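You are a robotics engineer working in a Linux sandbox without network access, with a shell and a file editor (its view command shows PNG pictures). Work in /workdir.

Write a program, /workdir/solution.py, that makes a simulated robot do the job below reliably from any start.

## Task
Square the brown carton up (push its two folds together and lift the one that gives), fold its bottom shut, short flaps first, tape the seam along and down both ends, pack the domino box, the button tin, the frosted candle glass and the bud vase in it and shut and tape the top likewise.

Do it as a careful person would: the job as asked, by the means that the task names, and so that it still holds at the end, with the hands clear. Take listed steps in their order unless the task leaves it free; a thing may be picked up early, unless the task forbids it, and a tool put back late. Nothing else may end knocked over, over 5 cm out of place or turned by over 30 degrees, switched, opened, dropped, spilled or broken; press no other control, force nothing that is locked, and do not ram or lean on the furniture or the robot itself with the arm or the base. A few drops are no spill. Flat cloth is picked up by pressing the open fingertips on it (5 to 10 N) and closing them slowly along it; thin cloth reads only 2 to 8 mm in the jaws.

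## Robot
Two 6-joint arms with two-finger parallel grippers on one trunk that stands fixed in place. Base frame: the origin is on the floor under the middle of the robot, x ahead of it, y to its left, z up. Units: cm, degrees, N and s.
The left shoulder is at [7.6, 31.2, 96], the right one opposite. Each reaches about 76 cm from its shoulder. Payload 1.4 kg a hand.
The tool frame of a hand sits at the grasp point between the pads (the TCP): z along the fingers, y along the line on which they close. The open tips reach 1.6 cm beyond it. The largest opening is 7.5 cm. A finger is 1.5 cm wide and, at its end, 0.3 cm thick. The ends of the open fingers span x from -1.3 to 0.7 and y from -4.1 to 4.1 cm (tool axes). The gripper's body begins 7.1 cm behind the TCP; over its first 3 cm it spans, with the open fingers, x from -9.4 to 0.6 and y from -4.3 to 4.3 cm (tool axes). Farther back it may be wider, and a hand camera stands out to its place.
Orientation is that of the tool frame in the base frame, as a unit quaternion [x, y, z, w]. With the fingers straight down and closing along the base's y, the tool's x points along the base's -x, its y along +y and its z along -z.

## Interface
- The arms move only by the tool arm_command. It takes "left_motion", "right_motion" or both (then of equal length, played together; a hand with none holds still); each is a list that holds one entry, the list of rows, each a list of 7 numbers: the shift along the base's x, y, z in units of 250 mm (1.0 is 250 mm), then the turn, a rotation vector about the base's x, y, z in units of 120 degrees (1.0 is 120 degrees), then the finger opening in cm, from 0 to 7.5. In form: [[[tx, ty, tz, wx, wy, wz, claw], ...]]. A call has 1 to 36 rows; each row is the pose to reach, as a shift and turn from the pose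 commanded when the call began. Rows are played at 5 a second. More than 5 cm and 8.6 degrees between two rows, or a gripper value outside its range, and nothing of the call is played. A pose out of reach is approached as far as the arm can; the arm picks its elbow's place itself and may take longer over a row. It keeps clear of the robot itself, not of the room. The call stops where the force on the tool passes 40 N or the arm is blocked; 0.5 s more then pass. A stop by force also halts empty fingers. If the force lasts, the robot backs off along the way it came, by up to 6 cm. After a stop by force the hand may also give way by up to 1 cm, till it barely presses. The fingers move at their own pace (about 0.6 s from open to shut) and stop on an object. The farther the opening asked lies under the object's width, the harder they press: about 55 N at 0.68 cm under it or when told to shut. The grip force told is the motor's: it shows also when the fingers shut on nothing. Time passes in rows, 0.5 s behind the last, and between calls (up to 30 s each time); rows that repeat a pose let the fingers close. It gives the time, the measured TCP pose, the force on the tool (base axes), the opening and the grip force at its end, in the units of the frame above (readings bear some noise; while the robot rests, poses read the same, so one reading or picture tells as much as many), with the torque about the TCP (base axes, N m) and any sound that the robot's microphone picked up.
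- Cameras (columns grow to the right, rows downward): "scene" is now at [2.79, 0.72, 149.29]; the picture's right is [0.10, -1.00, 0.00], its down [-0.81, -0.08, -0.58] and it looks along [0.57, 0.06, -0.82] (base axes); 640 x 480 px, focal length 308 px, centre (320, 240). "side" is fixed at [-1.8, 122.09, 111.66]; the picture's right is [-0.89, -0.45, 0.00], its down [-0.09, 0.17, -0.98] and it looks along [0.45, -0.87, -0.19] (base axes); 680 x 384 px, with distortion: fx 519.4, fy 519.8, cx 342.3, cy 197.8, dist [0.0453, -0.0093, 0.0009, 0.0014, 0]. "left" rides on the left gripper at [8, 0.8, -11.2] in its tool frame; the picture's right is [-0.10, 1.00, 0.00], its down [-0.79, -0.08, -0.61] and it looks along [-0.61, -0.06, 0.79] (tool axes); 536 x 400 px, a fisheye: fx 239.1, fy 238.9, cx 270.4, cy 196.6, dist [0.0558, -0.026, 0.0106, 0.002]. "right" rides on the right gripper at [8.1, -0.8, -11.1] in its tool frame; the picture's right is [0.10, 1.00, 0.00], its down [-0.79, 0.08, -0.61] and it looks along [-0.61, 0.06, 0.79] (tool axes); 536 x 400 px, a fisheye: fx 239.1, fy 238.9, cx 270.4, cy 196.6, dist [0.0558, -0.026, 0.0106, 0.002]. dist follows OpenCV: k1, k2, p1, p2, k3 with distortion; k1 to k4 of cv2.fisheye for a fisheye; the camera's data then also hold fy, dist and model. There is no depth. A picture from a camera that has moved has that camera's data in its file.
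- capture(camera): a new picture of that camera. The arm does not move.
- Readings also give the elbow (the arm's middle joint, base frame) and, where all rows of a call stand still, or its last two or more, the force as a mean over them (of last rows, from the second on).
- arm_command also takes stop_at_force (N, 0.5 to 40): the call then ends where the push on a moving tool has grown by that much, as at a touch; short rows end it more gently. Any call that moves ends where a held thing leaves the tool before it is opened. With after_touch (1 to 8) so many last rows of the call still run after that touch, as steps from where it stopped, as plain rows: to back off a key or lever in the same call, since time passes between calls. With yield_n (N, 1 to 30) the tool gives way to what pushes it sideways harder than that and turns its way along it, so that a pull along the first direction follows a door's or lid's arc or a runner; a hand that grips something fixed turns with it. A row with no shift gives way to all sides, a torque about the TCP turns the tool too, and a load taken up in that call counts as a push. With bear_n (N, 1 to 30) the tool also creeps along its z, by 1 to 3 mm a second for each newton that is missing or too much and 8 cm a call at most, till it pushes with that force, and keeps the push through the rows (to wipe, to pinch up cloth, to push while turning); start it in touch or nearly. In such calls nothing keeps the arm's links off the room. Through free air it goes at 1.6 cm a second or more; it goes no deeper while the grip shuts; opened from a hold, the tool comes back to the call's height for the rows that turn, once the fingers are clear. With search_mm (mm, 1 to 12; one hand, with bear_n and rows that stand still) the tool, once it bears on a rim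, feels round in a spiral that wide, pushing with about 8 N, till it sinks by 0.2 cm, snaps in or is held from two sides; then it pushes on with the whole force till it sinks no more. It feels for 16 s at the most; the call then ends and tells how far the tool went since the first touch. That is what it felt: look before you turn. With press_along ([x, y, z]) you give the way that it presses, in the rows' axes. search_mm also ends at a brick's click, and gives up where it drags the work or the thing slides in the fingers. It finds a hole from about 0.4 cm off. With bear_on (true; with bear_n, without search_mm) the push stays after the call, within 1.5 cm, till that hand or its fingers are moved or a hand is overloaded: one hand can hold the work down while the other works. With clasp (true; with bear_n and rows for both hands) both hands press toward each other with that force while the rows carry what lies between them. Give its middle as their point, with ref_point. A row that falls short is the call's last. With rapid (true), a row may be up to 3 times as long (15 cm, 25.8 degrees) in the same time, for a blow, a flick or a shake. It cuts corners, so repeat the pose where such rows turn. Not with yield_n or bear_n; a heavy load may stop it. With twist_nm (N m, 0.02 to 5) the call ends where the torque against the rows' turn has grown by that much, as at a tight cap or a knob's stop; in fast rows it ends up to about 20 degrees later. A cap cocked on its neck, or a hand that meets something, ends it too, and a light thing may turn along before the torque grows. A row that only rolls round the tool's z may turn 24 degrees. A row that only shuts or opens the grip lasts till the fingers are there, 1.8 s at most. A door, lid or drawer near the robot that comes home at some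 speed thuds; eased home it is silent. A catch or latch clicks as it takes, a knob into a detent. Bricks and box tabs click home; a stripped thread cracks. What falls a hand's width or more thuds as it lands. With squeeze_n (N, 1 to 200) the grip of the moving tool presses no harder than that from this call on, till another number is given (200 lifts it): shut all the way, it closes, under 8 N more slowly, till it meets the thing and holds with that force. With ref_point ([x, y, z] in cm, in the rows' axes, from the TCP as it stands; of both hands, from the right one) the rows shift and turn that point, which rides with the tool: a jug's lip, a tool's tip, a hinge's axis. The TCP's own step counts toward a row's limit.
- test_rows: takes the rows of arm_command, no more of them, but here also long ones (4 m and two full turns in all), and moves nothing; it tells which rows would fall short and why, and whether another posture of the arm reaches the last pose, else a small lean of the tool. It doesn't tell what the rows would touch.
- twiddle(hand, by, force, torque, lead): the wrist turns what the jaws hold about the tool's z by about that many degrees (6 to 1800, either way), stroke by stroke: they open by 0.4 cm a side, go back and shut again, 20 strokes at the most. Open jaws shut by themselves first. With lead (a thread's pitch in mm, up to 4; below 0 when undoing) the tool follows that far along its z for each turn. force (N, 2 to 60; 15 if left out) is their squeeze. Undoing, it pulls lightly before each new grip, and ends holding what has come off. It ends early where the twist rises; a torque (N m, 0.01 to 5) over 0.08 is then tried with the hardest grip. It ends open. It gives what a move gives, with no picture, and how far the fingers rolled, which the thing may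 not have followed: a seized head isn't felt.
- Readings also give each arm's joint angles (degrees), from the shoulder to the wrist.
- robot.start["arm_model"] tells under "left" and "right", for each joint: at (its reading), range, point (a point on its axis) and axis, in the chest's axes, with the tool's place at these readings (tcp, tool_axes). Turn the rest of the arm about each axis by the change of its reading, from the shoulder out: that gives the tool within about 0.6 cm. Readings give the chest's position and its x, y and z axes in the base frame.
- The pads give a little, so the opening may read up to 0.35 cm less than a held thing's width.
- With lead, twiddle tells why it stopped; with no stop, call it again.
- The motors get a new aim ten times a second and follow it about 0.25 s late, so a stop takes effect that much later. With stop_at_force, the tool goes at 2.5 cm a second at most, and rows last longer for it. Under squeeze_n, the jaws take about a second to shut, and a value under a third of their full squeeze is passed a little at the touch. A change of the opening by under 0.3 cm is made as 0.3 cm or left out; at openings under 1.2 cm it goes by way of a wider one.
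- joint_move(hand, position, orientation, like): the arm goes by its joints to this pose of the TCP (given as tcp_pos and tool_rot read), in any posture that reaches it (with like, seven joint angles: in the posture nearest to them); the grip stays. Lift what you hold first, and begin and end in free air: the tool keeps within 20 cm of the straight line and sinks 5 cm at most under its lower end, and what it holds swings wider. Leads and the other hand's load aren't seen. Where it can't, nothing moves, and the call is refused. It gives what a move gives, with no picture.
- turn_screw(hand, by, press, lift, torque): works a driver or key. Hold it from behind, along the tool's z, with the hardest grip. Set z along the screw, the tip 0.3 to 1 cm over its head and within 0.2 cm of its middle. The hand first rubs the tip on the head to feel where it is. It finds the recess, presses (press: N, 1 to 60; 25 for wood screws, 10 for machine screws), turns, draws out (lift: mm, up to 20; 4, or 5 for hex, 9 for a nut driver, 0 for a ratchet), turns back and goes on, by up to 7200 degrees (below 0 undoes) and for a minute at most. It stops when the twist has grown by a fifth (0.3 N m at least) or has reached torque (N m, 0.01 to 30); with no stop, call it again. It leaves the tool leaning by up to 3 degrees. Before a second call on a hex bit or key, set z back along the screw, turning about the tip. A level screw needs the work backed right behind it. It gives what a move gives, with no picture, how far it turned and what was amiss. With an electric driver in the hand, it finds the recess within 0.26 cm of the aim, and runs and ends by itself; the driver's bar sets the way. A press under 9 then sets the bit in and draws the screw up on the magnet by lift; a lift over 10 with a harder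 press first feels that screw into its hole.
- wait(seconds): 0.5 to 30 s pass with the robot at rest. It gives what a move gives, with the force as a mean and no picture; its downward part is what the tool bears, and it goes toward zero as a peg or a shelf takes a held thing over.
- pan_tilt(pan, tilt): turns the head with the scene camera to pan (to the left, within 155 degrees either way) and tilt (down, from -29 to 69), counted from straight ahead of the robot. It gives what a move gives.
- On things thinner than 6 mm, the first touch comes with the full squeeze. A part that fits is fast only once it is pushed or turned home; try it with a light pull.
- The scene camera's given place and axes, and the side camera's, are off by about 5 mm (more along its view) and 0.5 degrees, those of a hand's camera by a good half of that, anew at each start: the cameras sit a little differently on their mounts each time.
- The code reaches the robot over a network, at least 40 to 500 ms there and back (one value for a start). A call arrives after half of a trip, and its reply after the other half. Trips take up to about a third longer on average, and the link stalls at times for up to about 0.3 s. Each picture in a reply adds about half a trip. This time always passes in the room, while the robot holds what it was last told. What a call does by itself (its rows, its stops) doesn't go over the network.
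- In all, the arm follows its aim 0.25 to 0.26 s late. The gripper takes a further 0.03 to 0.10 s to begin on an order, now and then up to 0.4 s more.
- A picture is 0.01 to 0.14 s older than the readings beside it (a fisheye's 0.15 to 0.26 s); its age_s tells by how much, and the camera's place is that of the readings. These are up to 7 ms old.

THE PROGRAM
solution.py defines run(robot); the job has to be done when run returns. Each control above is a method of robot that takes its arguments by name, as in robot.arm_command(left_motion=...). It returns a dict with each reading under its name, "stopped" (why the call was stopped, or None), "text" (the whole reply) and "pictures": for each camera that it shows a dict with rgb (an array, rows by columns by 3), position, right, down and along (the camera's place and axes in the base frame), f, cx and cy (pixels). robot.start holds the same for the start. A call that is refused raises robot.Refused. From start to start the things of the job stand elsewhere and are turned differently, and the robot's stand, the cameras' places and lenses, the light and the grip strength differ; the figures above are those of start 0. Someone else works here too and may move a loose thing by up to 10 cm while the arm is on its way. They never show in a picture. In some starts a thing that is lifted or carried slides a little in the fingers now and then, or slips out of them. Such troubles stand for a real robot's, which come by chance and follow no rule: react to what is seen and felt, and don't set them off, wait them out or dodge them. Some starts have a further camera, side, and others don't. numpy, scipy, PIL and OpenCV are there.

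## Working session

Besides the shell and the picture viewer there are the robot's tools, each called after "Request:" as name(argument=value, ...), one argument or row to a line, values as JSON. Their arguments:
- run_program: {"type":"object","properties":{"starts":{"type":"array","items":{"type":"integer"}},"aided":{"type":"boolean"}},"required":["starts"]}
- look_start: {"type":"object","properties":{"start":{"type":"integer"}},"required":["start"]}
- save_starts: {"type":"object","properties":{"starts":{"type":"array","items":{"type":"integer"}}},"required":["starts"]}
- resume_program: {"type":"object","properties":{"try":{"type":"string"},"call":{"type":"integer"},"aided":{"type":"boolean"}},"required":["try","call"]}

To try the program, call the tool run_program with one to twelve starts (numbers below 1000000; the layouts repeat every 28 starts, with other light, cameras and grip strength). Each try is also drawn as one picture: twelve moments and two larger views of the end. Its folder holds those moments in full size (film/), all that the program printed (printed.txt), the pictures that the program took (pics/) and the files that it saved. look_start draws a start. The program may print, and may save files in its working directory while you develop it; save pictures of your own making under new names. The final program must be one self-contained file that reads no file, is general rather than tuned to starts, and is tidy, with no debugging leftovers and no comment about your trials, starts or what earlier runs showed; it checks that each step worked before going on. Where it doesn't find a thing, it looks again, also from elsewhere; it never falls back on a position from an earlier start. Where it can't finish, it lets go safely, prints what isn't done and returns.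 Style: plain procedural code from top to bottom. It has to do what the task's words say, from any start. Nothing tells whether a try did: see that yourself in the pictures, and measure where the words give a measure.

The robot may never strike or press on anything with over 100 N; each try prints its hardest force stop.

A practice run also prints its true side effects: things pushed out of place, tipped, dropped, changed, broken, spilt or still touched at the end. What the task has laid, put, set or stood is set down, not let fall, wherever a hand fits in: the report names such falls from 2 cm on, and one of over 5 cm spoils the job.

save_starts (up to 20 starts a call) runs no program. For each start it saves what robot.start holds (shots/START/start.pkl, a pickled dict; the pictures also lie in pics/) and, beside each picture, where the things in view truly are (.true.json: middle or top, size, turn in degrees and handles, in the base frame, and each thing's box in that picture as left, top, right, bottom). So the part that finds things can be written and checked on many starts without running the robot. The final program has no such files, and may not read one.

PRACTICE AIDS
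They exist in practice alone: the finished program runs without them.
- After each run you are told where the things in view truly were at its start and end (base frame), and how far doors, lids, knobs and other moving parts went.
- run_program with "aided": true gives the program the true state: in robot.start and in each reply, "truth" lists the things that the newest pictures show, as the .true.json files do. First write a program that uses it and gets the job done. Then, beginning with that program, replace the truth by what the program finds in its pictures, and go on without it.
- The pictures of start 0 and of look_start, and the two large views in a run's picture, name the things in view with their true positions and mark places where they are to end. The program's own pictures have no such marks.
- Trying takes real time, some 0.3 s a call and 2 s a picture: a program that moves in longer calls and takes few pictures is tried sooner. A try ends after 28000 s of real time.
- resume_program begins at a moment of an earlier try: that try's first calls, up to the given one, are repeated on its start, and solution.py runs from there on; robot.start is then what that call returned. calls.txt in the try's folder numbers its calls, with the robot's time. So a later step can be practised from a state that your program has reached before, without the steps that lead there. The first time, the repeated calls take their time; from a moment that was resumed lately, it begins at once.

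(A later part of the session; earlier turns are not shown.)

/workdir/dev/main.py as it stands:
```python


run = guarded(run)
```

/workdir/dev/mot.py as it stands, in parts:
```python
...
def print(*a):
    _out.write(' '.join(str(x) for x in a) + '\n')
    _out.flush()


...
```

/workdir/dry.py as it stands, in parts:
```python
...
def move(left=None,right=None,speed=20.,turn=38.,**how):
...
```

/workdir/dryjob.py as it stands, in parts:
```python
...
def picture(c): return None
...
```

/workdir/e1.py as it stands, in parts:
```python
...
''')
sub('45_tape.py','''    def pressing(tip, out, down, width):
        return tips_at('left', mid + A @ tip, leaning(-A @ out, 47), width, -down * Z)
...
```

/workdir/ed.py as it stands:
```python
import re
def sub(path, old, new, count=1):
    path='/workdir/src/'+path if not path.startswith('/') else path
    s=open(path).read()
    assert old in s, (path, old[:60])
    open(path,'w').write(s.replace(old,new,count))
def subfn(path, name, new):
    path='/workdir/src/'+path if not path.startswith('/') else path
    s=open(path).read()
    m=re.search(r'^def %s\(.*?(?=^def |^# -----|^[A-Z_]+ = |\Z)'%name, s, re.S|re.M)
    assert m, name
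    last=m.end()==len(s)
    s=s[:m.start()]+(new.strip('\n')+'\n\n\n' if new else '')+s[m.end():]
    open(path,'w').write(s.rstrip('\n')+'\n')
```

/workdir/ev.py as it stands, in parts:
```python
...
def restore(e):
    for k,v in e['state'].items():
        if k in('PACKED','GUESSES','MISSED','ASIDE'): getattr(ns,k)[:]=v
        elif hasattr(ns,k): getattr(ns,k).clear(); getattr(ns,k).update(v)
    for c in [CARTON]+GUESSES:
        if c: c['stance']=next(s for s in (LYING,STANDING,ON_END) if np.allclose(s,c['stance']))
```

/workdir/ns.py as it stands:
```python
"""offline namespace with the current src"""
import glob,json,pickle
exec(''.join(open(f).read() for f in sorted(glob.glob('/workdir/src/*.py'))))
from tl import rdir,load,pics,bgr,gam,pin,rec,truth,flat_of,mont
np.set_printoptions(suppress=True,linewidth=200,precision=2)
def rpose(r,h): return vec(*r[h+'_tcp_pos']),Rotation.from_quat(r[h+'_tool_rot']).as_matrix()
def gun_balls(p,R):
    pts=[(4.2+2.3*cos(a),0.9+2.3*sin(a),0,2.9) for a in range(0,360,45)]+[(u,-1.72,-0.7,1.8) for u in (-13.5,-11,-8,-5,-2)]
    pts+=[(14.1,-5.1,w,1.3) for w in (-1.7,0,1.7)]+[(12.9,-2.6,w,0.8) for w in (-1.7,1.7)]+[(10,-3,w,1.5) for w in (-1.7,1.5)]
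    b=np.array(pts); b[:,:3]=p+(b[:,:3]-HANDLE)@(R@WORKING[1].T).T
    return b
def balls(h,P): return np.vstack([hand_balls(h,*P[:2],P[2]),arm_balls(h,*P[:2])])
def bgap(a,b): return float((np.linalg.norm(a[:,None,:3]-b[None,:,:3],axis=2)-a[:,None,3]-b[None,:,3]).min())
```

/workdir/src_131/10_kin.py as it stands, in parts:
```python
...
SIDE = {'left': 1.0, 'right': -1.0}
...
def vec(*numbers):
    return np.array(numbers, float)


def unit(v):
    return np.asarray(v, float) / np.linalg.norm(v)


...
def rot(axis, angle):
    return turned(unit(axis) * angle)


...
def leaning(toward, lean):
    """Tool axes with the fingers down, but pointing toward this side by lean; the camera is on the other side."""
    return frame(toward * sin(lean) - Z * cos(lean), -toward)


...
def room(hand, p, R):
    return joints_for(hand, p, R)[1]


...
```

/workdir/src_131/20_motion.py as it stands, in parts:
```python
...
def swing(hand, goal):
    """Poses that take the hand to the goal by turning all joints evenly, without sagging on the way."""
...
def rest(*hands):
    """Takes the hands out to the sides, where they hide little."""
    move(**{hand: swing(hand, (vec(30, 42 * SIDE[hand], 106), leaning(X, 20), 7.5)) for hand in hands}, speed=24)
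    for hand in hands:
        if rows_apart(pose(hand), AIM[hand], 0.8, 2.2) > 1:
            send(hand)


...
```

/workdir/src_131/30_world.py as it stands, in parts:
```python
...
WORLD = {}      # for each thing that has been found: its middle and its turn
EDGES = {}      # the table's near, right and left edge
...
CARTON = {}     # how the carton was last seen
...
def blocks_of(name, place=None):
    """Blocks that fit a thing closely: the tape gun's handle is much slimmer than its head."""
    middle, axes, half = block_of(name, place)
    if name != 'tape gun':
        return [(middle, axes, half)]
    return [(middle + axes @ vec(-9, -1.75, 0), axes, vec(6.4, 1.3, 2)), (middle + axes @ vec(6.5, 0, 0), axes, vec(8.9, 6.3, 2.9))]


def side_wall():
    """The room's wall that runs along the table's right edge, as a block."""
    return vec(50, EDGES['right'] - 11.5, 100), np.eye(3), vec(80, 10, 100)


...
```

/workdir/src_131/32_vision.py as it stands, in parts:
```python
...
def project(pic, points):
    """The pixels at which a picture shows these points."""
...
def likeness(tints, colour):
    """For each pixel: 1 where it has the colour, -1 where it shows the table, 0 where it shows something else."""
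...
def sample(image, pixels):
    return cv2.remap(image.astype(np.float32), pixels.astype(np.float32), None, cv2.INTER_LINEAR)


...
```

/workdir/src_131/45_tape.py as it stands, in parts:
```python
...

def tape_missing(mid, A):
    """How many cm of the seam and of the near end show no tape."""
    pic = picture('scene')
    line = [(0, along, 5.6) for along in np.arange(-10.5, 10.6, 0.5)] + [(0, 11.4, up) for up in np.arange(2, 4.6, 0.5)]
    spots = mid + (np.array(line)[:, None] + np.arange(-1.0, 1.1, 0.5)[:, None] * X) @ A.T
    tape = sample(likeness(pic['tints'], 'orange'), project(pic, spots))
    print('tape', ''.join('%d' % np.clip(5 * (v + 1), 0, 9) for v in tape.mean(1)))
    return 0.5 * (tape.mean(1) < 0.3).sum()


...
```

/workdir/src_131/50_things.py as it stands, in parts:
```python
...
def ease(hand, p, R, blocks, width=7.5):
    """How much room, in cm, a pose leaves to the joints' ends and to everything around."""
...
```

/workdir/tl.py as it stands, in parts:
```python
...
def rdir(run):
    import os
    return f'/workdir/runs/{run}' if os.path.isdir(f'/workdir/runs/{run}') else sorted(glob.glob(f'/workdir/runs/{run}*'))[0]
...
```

View /workdir/runs/131_start80/film.png

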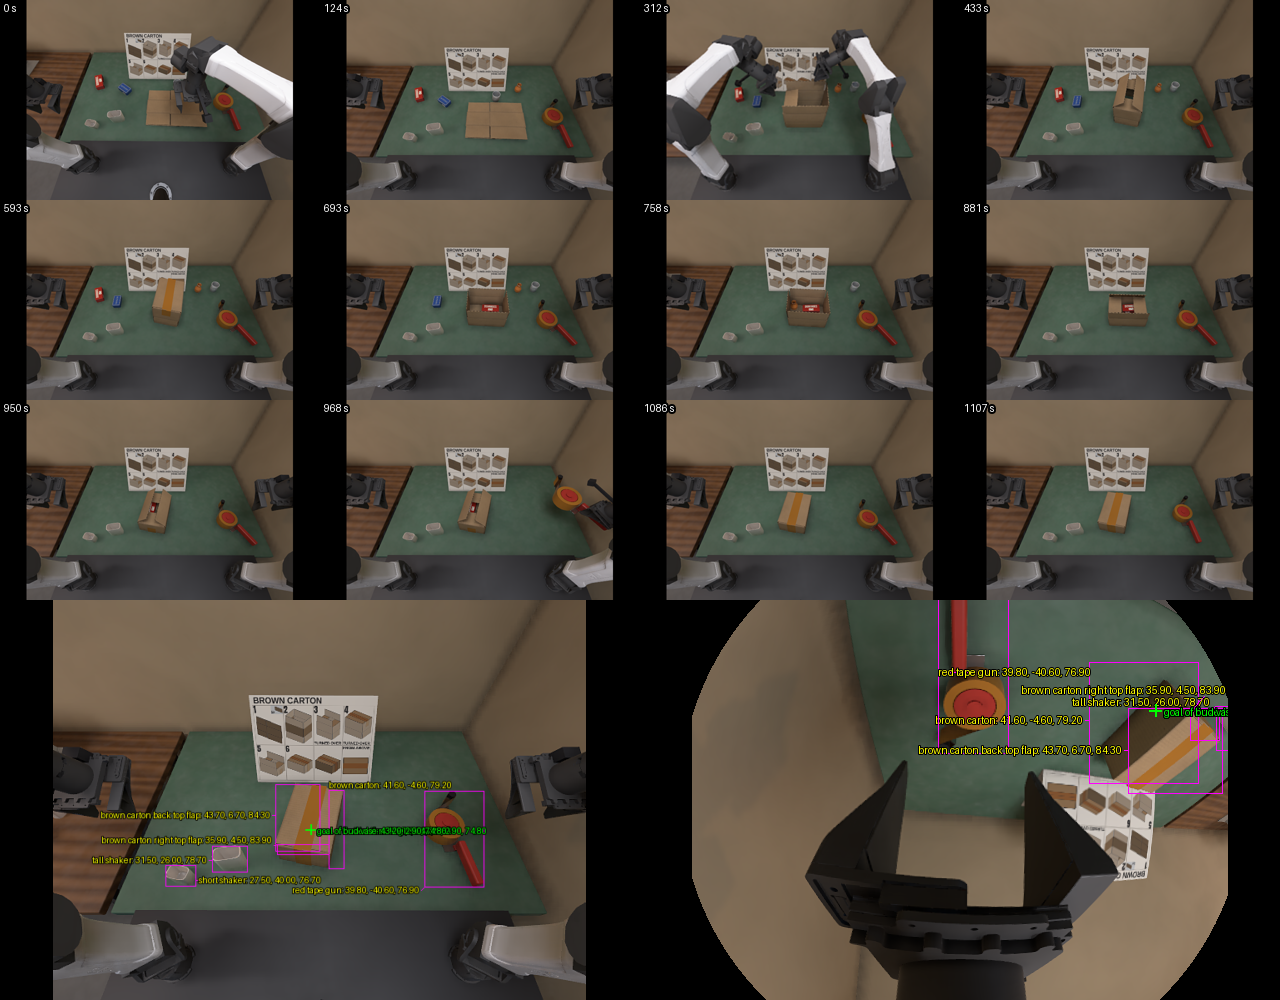

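```bash
cd /workdir && cat > t37.py <<'EOF'
from ev import *
import sys
states = []
for run in ('131_start80', '131_start103', '131_start79', '131_start94'):
    R = list(rec(run))
    log = open(rdir(run) + '/log.txt').read().split('\n')
    ns_ = [int(re.match(r'#(\d+)', [l for l in log[:i] if l.startswith('#')][-1]).group(1)) for i, l in enumerate(log) if l.startswith('tape ')]
    for n in ns_:
        e = [e for e in R if e['n'] == n][-1]
        states.append(e); restore(e)
        print(run, n, CARTON['mid'], CARTON['turn'], WORLD['leaflet'], EDGES)
res = {}
for k, e in enumerate(states):
    restore(e)
    mid, A = CARTON['mid'], rot(Z, CARTON['turn'])
    blocks = [(mid - 5 * Z, A, vec(8, 11.5, 10.6))] + [b for o in WORLD if o != 'carton' for b in blocks_of(o)] + [side_wall()]
    spot = mid + A @ vec(0, -11.3, 2.5)
    keys = list(res) if k else itertools.product(SIDE, (0, 4, 8), (-12, -15, -18), (9, 12, 15), range(45, 181, 15), (0, 15, 30, 45), (-60, -30, 0, 30, 60))
    new = {}
    for key in keys:
        hand, across, along, up, toward, lean, roll = key
        s = SIDE[hand]
        p, R = mid + A @ vec(s * across, along, up), leaning(rot(Z, -s * toward) @ X, lean) @ rot(Z, s * roll)
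        cam, axis = p + R @ vec(8, 0.8 * s, -11.2), R @ vec(-0.61, 0, 0.79)
        d = spot - cam
        face = unit(d) @ A[:, 1]
        if face < 0.2 or unit(d) @ axis < 0.72 or room(hand, p, R) < 5: continue
        g = ease(hand, p, R, blocks)
        if g > 1.2: new[key] = res.get(key, []) + [(round(face, 2), round(np.linalg.norm(d)), round(g, 1), round(unit(d) @ axis, 2))]
    res = new
    print(k, len(res))
for key in sorted(res, key=lambda k: -min(r[0] / r[1] for r in res[k]))[:25]:
    a = np.array(res[key]); print(key, a.min(0), a.max(0))
EOF
./py t37.py
```

```text
131_start80 347 [48.21 -5.43 86.6 ] 79.75 (array([64.78,  2.3 ]), np.float64(0.0)) {'near': np.float64(19.0), 'right': np.float64(-61.5), 'left': np.float64(57.5)}
131_start80 620 [43.3   2.69 79.1 ] 77.875 (array([64.78,  2.2 ]), np.float64(0.0)) {'near': np.float64(19.0), 'right': np.float64(-61.5), 'left': np.float64(57.5)}
131_start103 321 [47.34 -5.18 86.6 ] 80.5 (array([ 78.57, -12.4 ]), np.float64(0.0)) {'near': np.float64(31.5), 'right': np.float64(-72.0), 'left': np.float64(47.5)}
131_start103 623 [47.59 -3.8  79.1 ] 79.75 (array([ 78.57, -12.5 ]), np.float64(0.0)) {'near': np.float64(31.5), 'right': np.float64(-72.0), 'left': np.float64(47.5)}
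131_start79 357 [47.65 -6.15 86.6 ] 78.0625 (array([69.17,  9.  ]), np.float64(-9.0)) {'near': np.float64(20.0), 'right': np.float64(-60.5), 'left': np.float64(57.0)}
131_start79 628 [42.48  1.69 79.1 ] 78.625 (array([69.27,  8.8 ]), np.float64(-8.25)) {'near': np.float64(20.0), 'right': np.float64(-60.5), 'left': np.float64(57.0)}
131_start94 374 [46.    0.12 86.6 ] 78.0625 (array([ 78.97, -10.3 ]), np.float64(2.25)) {'near': np.float64(32.0), 'right': np.float64(-67.0), 'left': np.float64(52.0)}
131_start94 666 [44.94  0.43 79.1 ] 77.875 (array([ 78.97, -10.3 ]), np.float64(2.25)) {'near': np.float64(32.0), 'right': np.float64(-67.0), 'left': np.float64(52.0)}
0 12
1 12
2 12
3 12
4 11
5 11
6 7
7 7
('right', 8, -18, 9, 60, 45, 60) [ 0.39 26.    2.4   0.97] [ 0.41 26.    2.5   0.97]
('right', 4, -18, 9, 45, 45, 60) [ 0.31 22.    2.3   0.91] [ 0.33 22.    2.3   0.91]
('right', 4, -15, 12, 60, 45, 60) [ 0.3  23.    1.7   0.93] [ 0.32 23.    2.5   0.93]
('right', 8, -18, 9, 45, 45, 60) [ 0.27 25.    2.3   0.94] [ 0.29 25.    2.4   0.95]
('right', 8, -15, 12, 60, 45, 60) [ 0.27 26.    2.5   0.96] [ 0.29 26.    2.5   0.96]
('right', 0, -12, 12, 60, 45, 60) [ 0.2  20.    2.5   0.87] [ 0.23 20.    2.5   0.87]
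('right', 8, -18, 12, 45, 45, 60) [ 0.25 26.    2.5   0.92] [ 0.27 27.    2.5   0.93]
```

```bash
cd /workdir && cat > e_tmp.py <<'EOF'
from ed import *
subfn('45_tape.py', 'tape_missing', '''def bare(camera, mid, A, line):
    """How many cm of a line on the carton, with a point every half cm, show no tape."""
    pic = picture(camera)
    spots = mid + (np.array(line)[:, None] + np.arange(-1.0, 1.1, 0.5)[:, None] * X) @ A.T
    tape = sample(likeness(pic['tints'], 'orange'), project(pic, spots))
    print('tape', camera, ''.join('%d' % np.clip(5 * (v + 1), 0, 9) for v in tape.mean(1)))
    return 0.5 * (tape.mean(1) < 0.3).sum()


def tape_missing(mid, A):
    """How many cm of the seam and of the two ends show no tape. The far end is seen by the right hand's camera."""
    heights = np.arange(2, 4.6, 0.5)
    missing = bare('scene', mid, A, [(0, along, 5.6) for along in np.arange(-10.5, 10.6, 0.5)] + [(0, 11.4, up) for up in heights])
    if missing < 1:
        p, R = mid + A @ vec(-8, -18, 9), leaning(rot(Z, 60) @ X, 45) @ rot(Z, -60)
        before = (p + vec(-9, -4, 4), R, 7.5)
        move(right=swing('right', before) + [(p, R, 7.5)], speed=15)
        bare('right', mid, A, [(0, -11.4, up) for up in np.arange(-2, 5.1, 0.5)])
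        move(right=before, speed=15)
        rest('right')
    return missing
''')
EOF
python e_tmp.py && grep -n 'tape_missing\|picture' dryjob.py dry.py | head; cat dryjob.py | head -70
```

```text
dryjob.py:13:def tape_missing(*a): return 0
dryjob.py:24:def picture(c): return None
exec(open('/workdir/dry.py').read())
import time
OUT=[]; EDG={}
def dev_begin(r): pass
def call(*a,**k): pass
def look(*a): pass
def look_for(*a): EDGES.update(EDG)
def calibrate(): return True
def seen_aside(*a): return 0*Z
def grip(hand,w,f=30):
    AIM[hand]=(*AIM[hand][:2],w); return max(w,0.3)
def opening(hand): return AIM[hand][2] or (HANDLING[CUR[0]][1]-0.7 if CUR[0] else 0.3)
def tape_missing(*a): return 0
def withdraw(): OUT.append('WITHDRAW')
def print(*a):
    if a and isinstance(a[0],str) and a[0].startswith(('Trouble','Not')): OUT.append(' '.join(map(str,a))[:60])
import pickle; LEAF=pickle.load(open('/workdir/leaf.pkl','rb'))
def see_carton():
    CARTON.update(GUESSES[-1] if GUESSES else {}); GUESSES.clear(); st=CARTON['stance']
    z=TABLE+(0.4 if abs(CARTON['shear'])>80 else 7.6 if st is LYING else 11.35 if st is ON_END else 5.2 if CARTON['shut'] else 12.6)
    CARTON['mid']=vec(*CARTON['mid'][:2],z)
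    WORLD['carton']=(CARTON['mid'],CARTON['turn']); SIZE['carton']=(25.2,37.4,1.0) if abs(CARTON['shear'])>80 else (15.7,22.7,17.8)
    return CARTON['mid'],rot(Z,CARTON['turn'])
def picture(c): return None
def fit_carton(pic,start): return 1,1,start
def roller_astray(*a): return 0*Z
def tips(h): return AIM[h][0]
CUR=[None]
def wrapf(n):
    f=globals()[n]
    def g(*a,**k):
        OUT.append(n[:2]+':'+CUR[0][:4] if n=='set_down' else 'draw:'+a[0][:4] if n=='draw_nearer' else 'drag')
        return f(*a,**k)
    globals()[n]=g
for n in ('set_down','draw_nearer','drag'): wrapf(n)
_take=take
def take(hand,name,p,R):
    CUR[0]=name; return _take(hand,name,p,R)
_move=move
def move(*a,**k):
    n=len(TRACK); r=_move(*a,**k)
    fs=inspect.stack(0)
    for i in range(n,len(TRACK)):
        t=list(TRACK[i]); t[0]=[f.function for f in fs[1:6]]; t[5]=[fs[1].lineno]; t.append(CUR[0]); TRACK[i]=t
    return r
def audit():
    o={}
    def put(k,v,t):
        k=(k,[f for f in t[0] if f not in('go','squeeze','grip','rise','pinch')][0])
        if v<o.get(k,(99,))[0]: o[k]=(v,t[5][0])
    for t in TRACK[::1]:
        tag,A,dev,W,held,line,cur=t
        B={h:allballs(h,A[h]) for h in SIDE}
        gunwork=any(f in tag for f in('move_gun','seal')) or held
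        if held and 'tape' in tag: B['right']=np.vstack([B['right'],gun_balls(*A['right'][:2])])
        b=np.vstack(list(B.values())); low=b[b[:,2]-b[:,3]<96]
        if dev>17 and 'put_in' not in tag or dev>20: put('dev',-dev,t)
        if min(room(h,*A[h][:2]) for h in SIDE)<1: put('room',min(room(h,*A[h][:2]) for h in SIDE),t)
        if len(low):
          for n,(m,yw) in W.items():
            if n==cur and any(f in tag for f in('take','set_down','put_in','rise','lower','let_go')) or 'draw_nearer' in tag and n in('button tin','domino box'): continue
            if n=='carton' and (not any(f in tag for f in('pack','seal')) or 'put_in' in tag or 'tape' in tag): continue
            if n=='tape gun':
                if not gunwork: put(n,bgap(low,gun_lying((m,yw))),t)
            elif n=='leaflet': put(n,gap_to_block(low,*block_of(n)),t)
            else: put(n,gap_to_block(low,vec(*m[:2],TABLE+SIZE[n][2]/2),rot(Z,yw),vec(*SIZE[n])/2),t)
        if np.linalg.norm(A['left'][0]-A['right'][0])<45: put('arms',bgap(B['left'],B['right'])+1.2,t)
        put('wall',(b[:,1]-b[:,3]).min()-EDGES['right']+3.3,t)
        put('trunk',min(gap_to_trunk(hand_balls(h,*A[h])) for h in SIDE)+1.9,t)
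    return ['%s/%s@%d %.1f'%(k[0][:9],k[1],l,v) for k,(v,l) in o.items() if v<1.5]
```

```bash
cd /workdir && sed -i 's/^def tape_missing(\*a): return 0/def bare(*a): return 0/' dryjob.py && (./py dryjob.py 0 1 3 4 5 6 7 8 9 10 11 12 13 > dj1.txt & ./py dryjob.py 14 15 16 17 18 19 20 21 22 23 24 25 26 27 > dj2.txt; wait); cat dj1.txt dj2.txt | grep -o '^[0-9]* ([^)]*) [a-z]*\|[a-z ]*/tape_missing@[0-9]* [-0-9.]*\|[a-z ]*/rest@[0-9]* [-0-9.]*' | tr '\n' ';'
```

```text
0 (15, -5) ok; carton/tape_missing@1366 0.1;1 (0, 0) ok; carton/tape_missing@1366 0.1;3 (0, 0) ok; carton/tape_missing@1366 0.1;4 (0, 0) ok; carton/tape_missing@1366 0.1;5 (10, 0) ok; carton/tape_missing@1366 0.1;6 (15, 0) ok; carton/tape_missing@1366 0.1;7 (15, -10) ok; carton/tape_missing@1366 0.1;8 (15, -5) ok; carton/tape_missing@1366 0.1;9 (10, 0) ok; carton/tape_missing@1366 0.1;10 (15, -5) ok; carton/tape_missing@1366 0.1;11 (10, 0) ok; carton/tape_missing@1366 0.1;12 (15, -5) ok; carton/tape_missing@1366 0.1;13 (15, -5) ok; carton/tape_missing@1366 0.1;14 (10, 0) ok; carton/tape_missing@1366 0.1;15 (5, 0) ok; carton/tape_missing@1366 0.1;16 (5, 0) ok; carton/tape_missing@1366 0.1;17 (0, 0) ok; carton/tape_missing@1366 0.1;18 (10, 0) ok; carton/tape_missing@1366 0.1;19 (15, -10) ok; carton/tape_missing@1366 0.1;20 (15, -10) ok; carton/tape_missing@1366 0.1;21 (0, 0) ok; carton/tape_missing@1366 0.1;22 (0, 0) ok; carton/tape_missing@1366 0.1;23 (0, 0) ok; carton/tape_missing@1366 0.1;24 (0, 0) ok; carton/tape_missing@1366 0.1;25 (15, -5) ok; carton/tape_missing@1366 0.1;26 (10, 0) ok; carton/tape_missing@1366 0.1;27 (10, 0) ok; carton/tape_missing@1366 0.1;
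```

```bash
cd /workdir && python build.py dev/main.py
```

```text
(no output)
```

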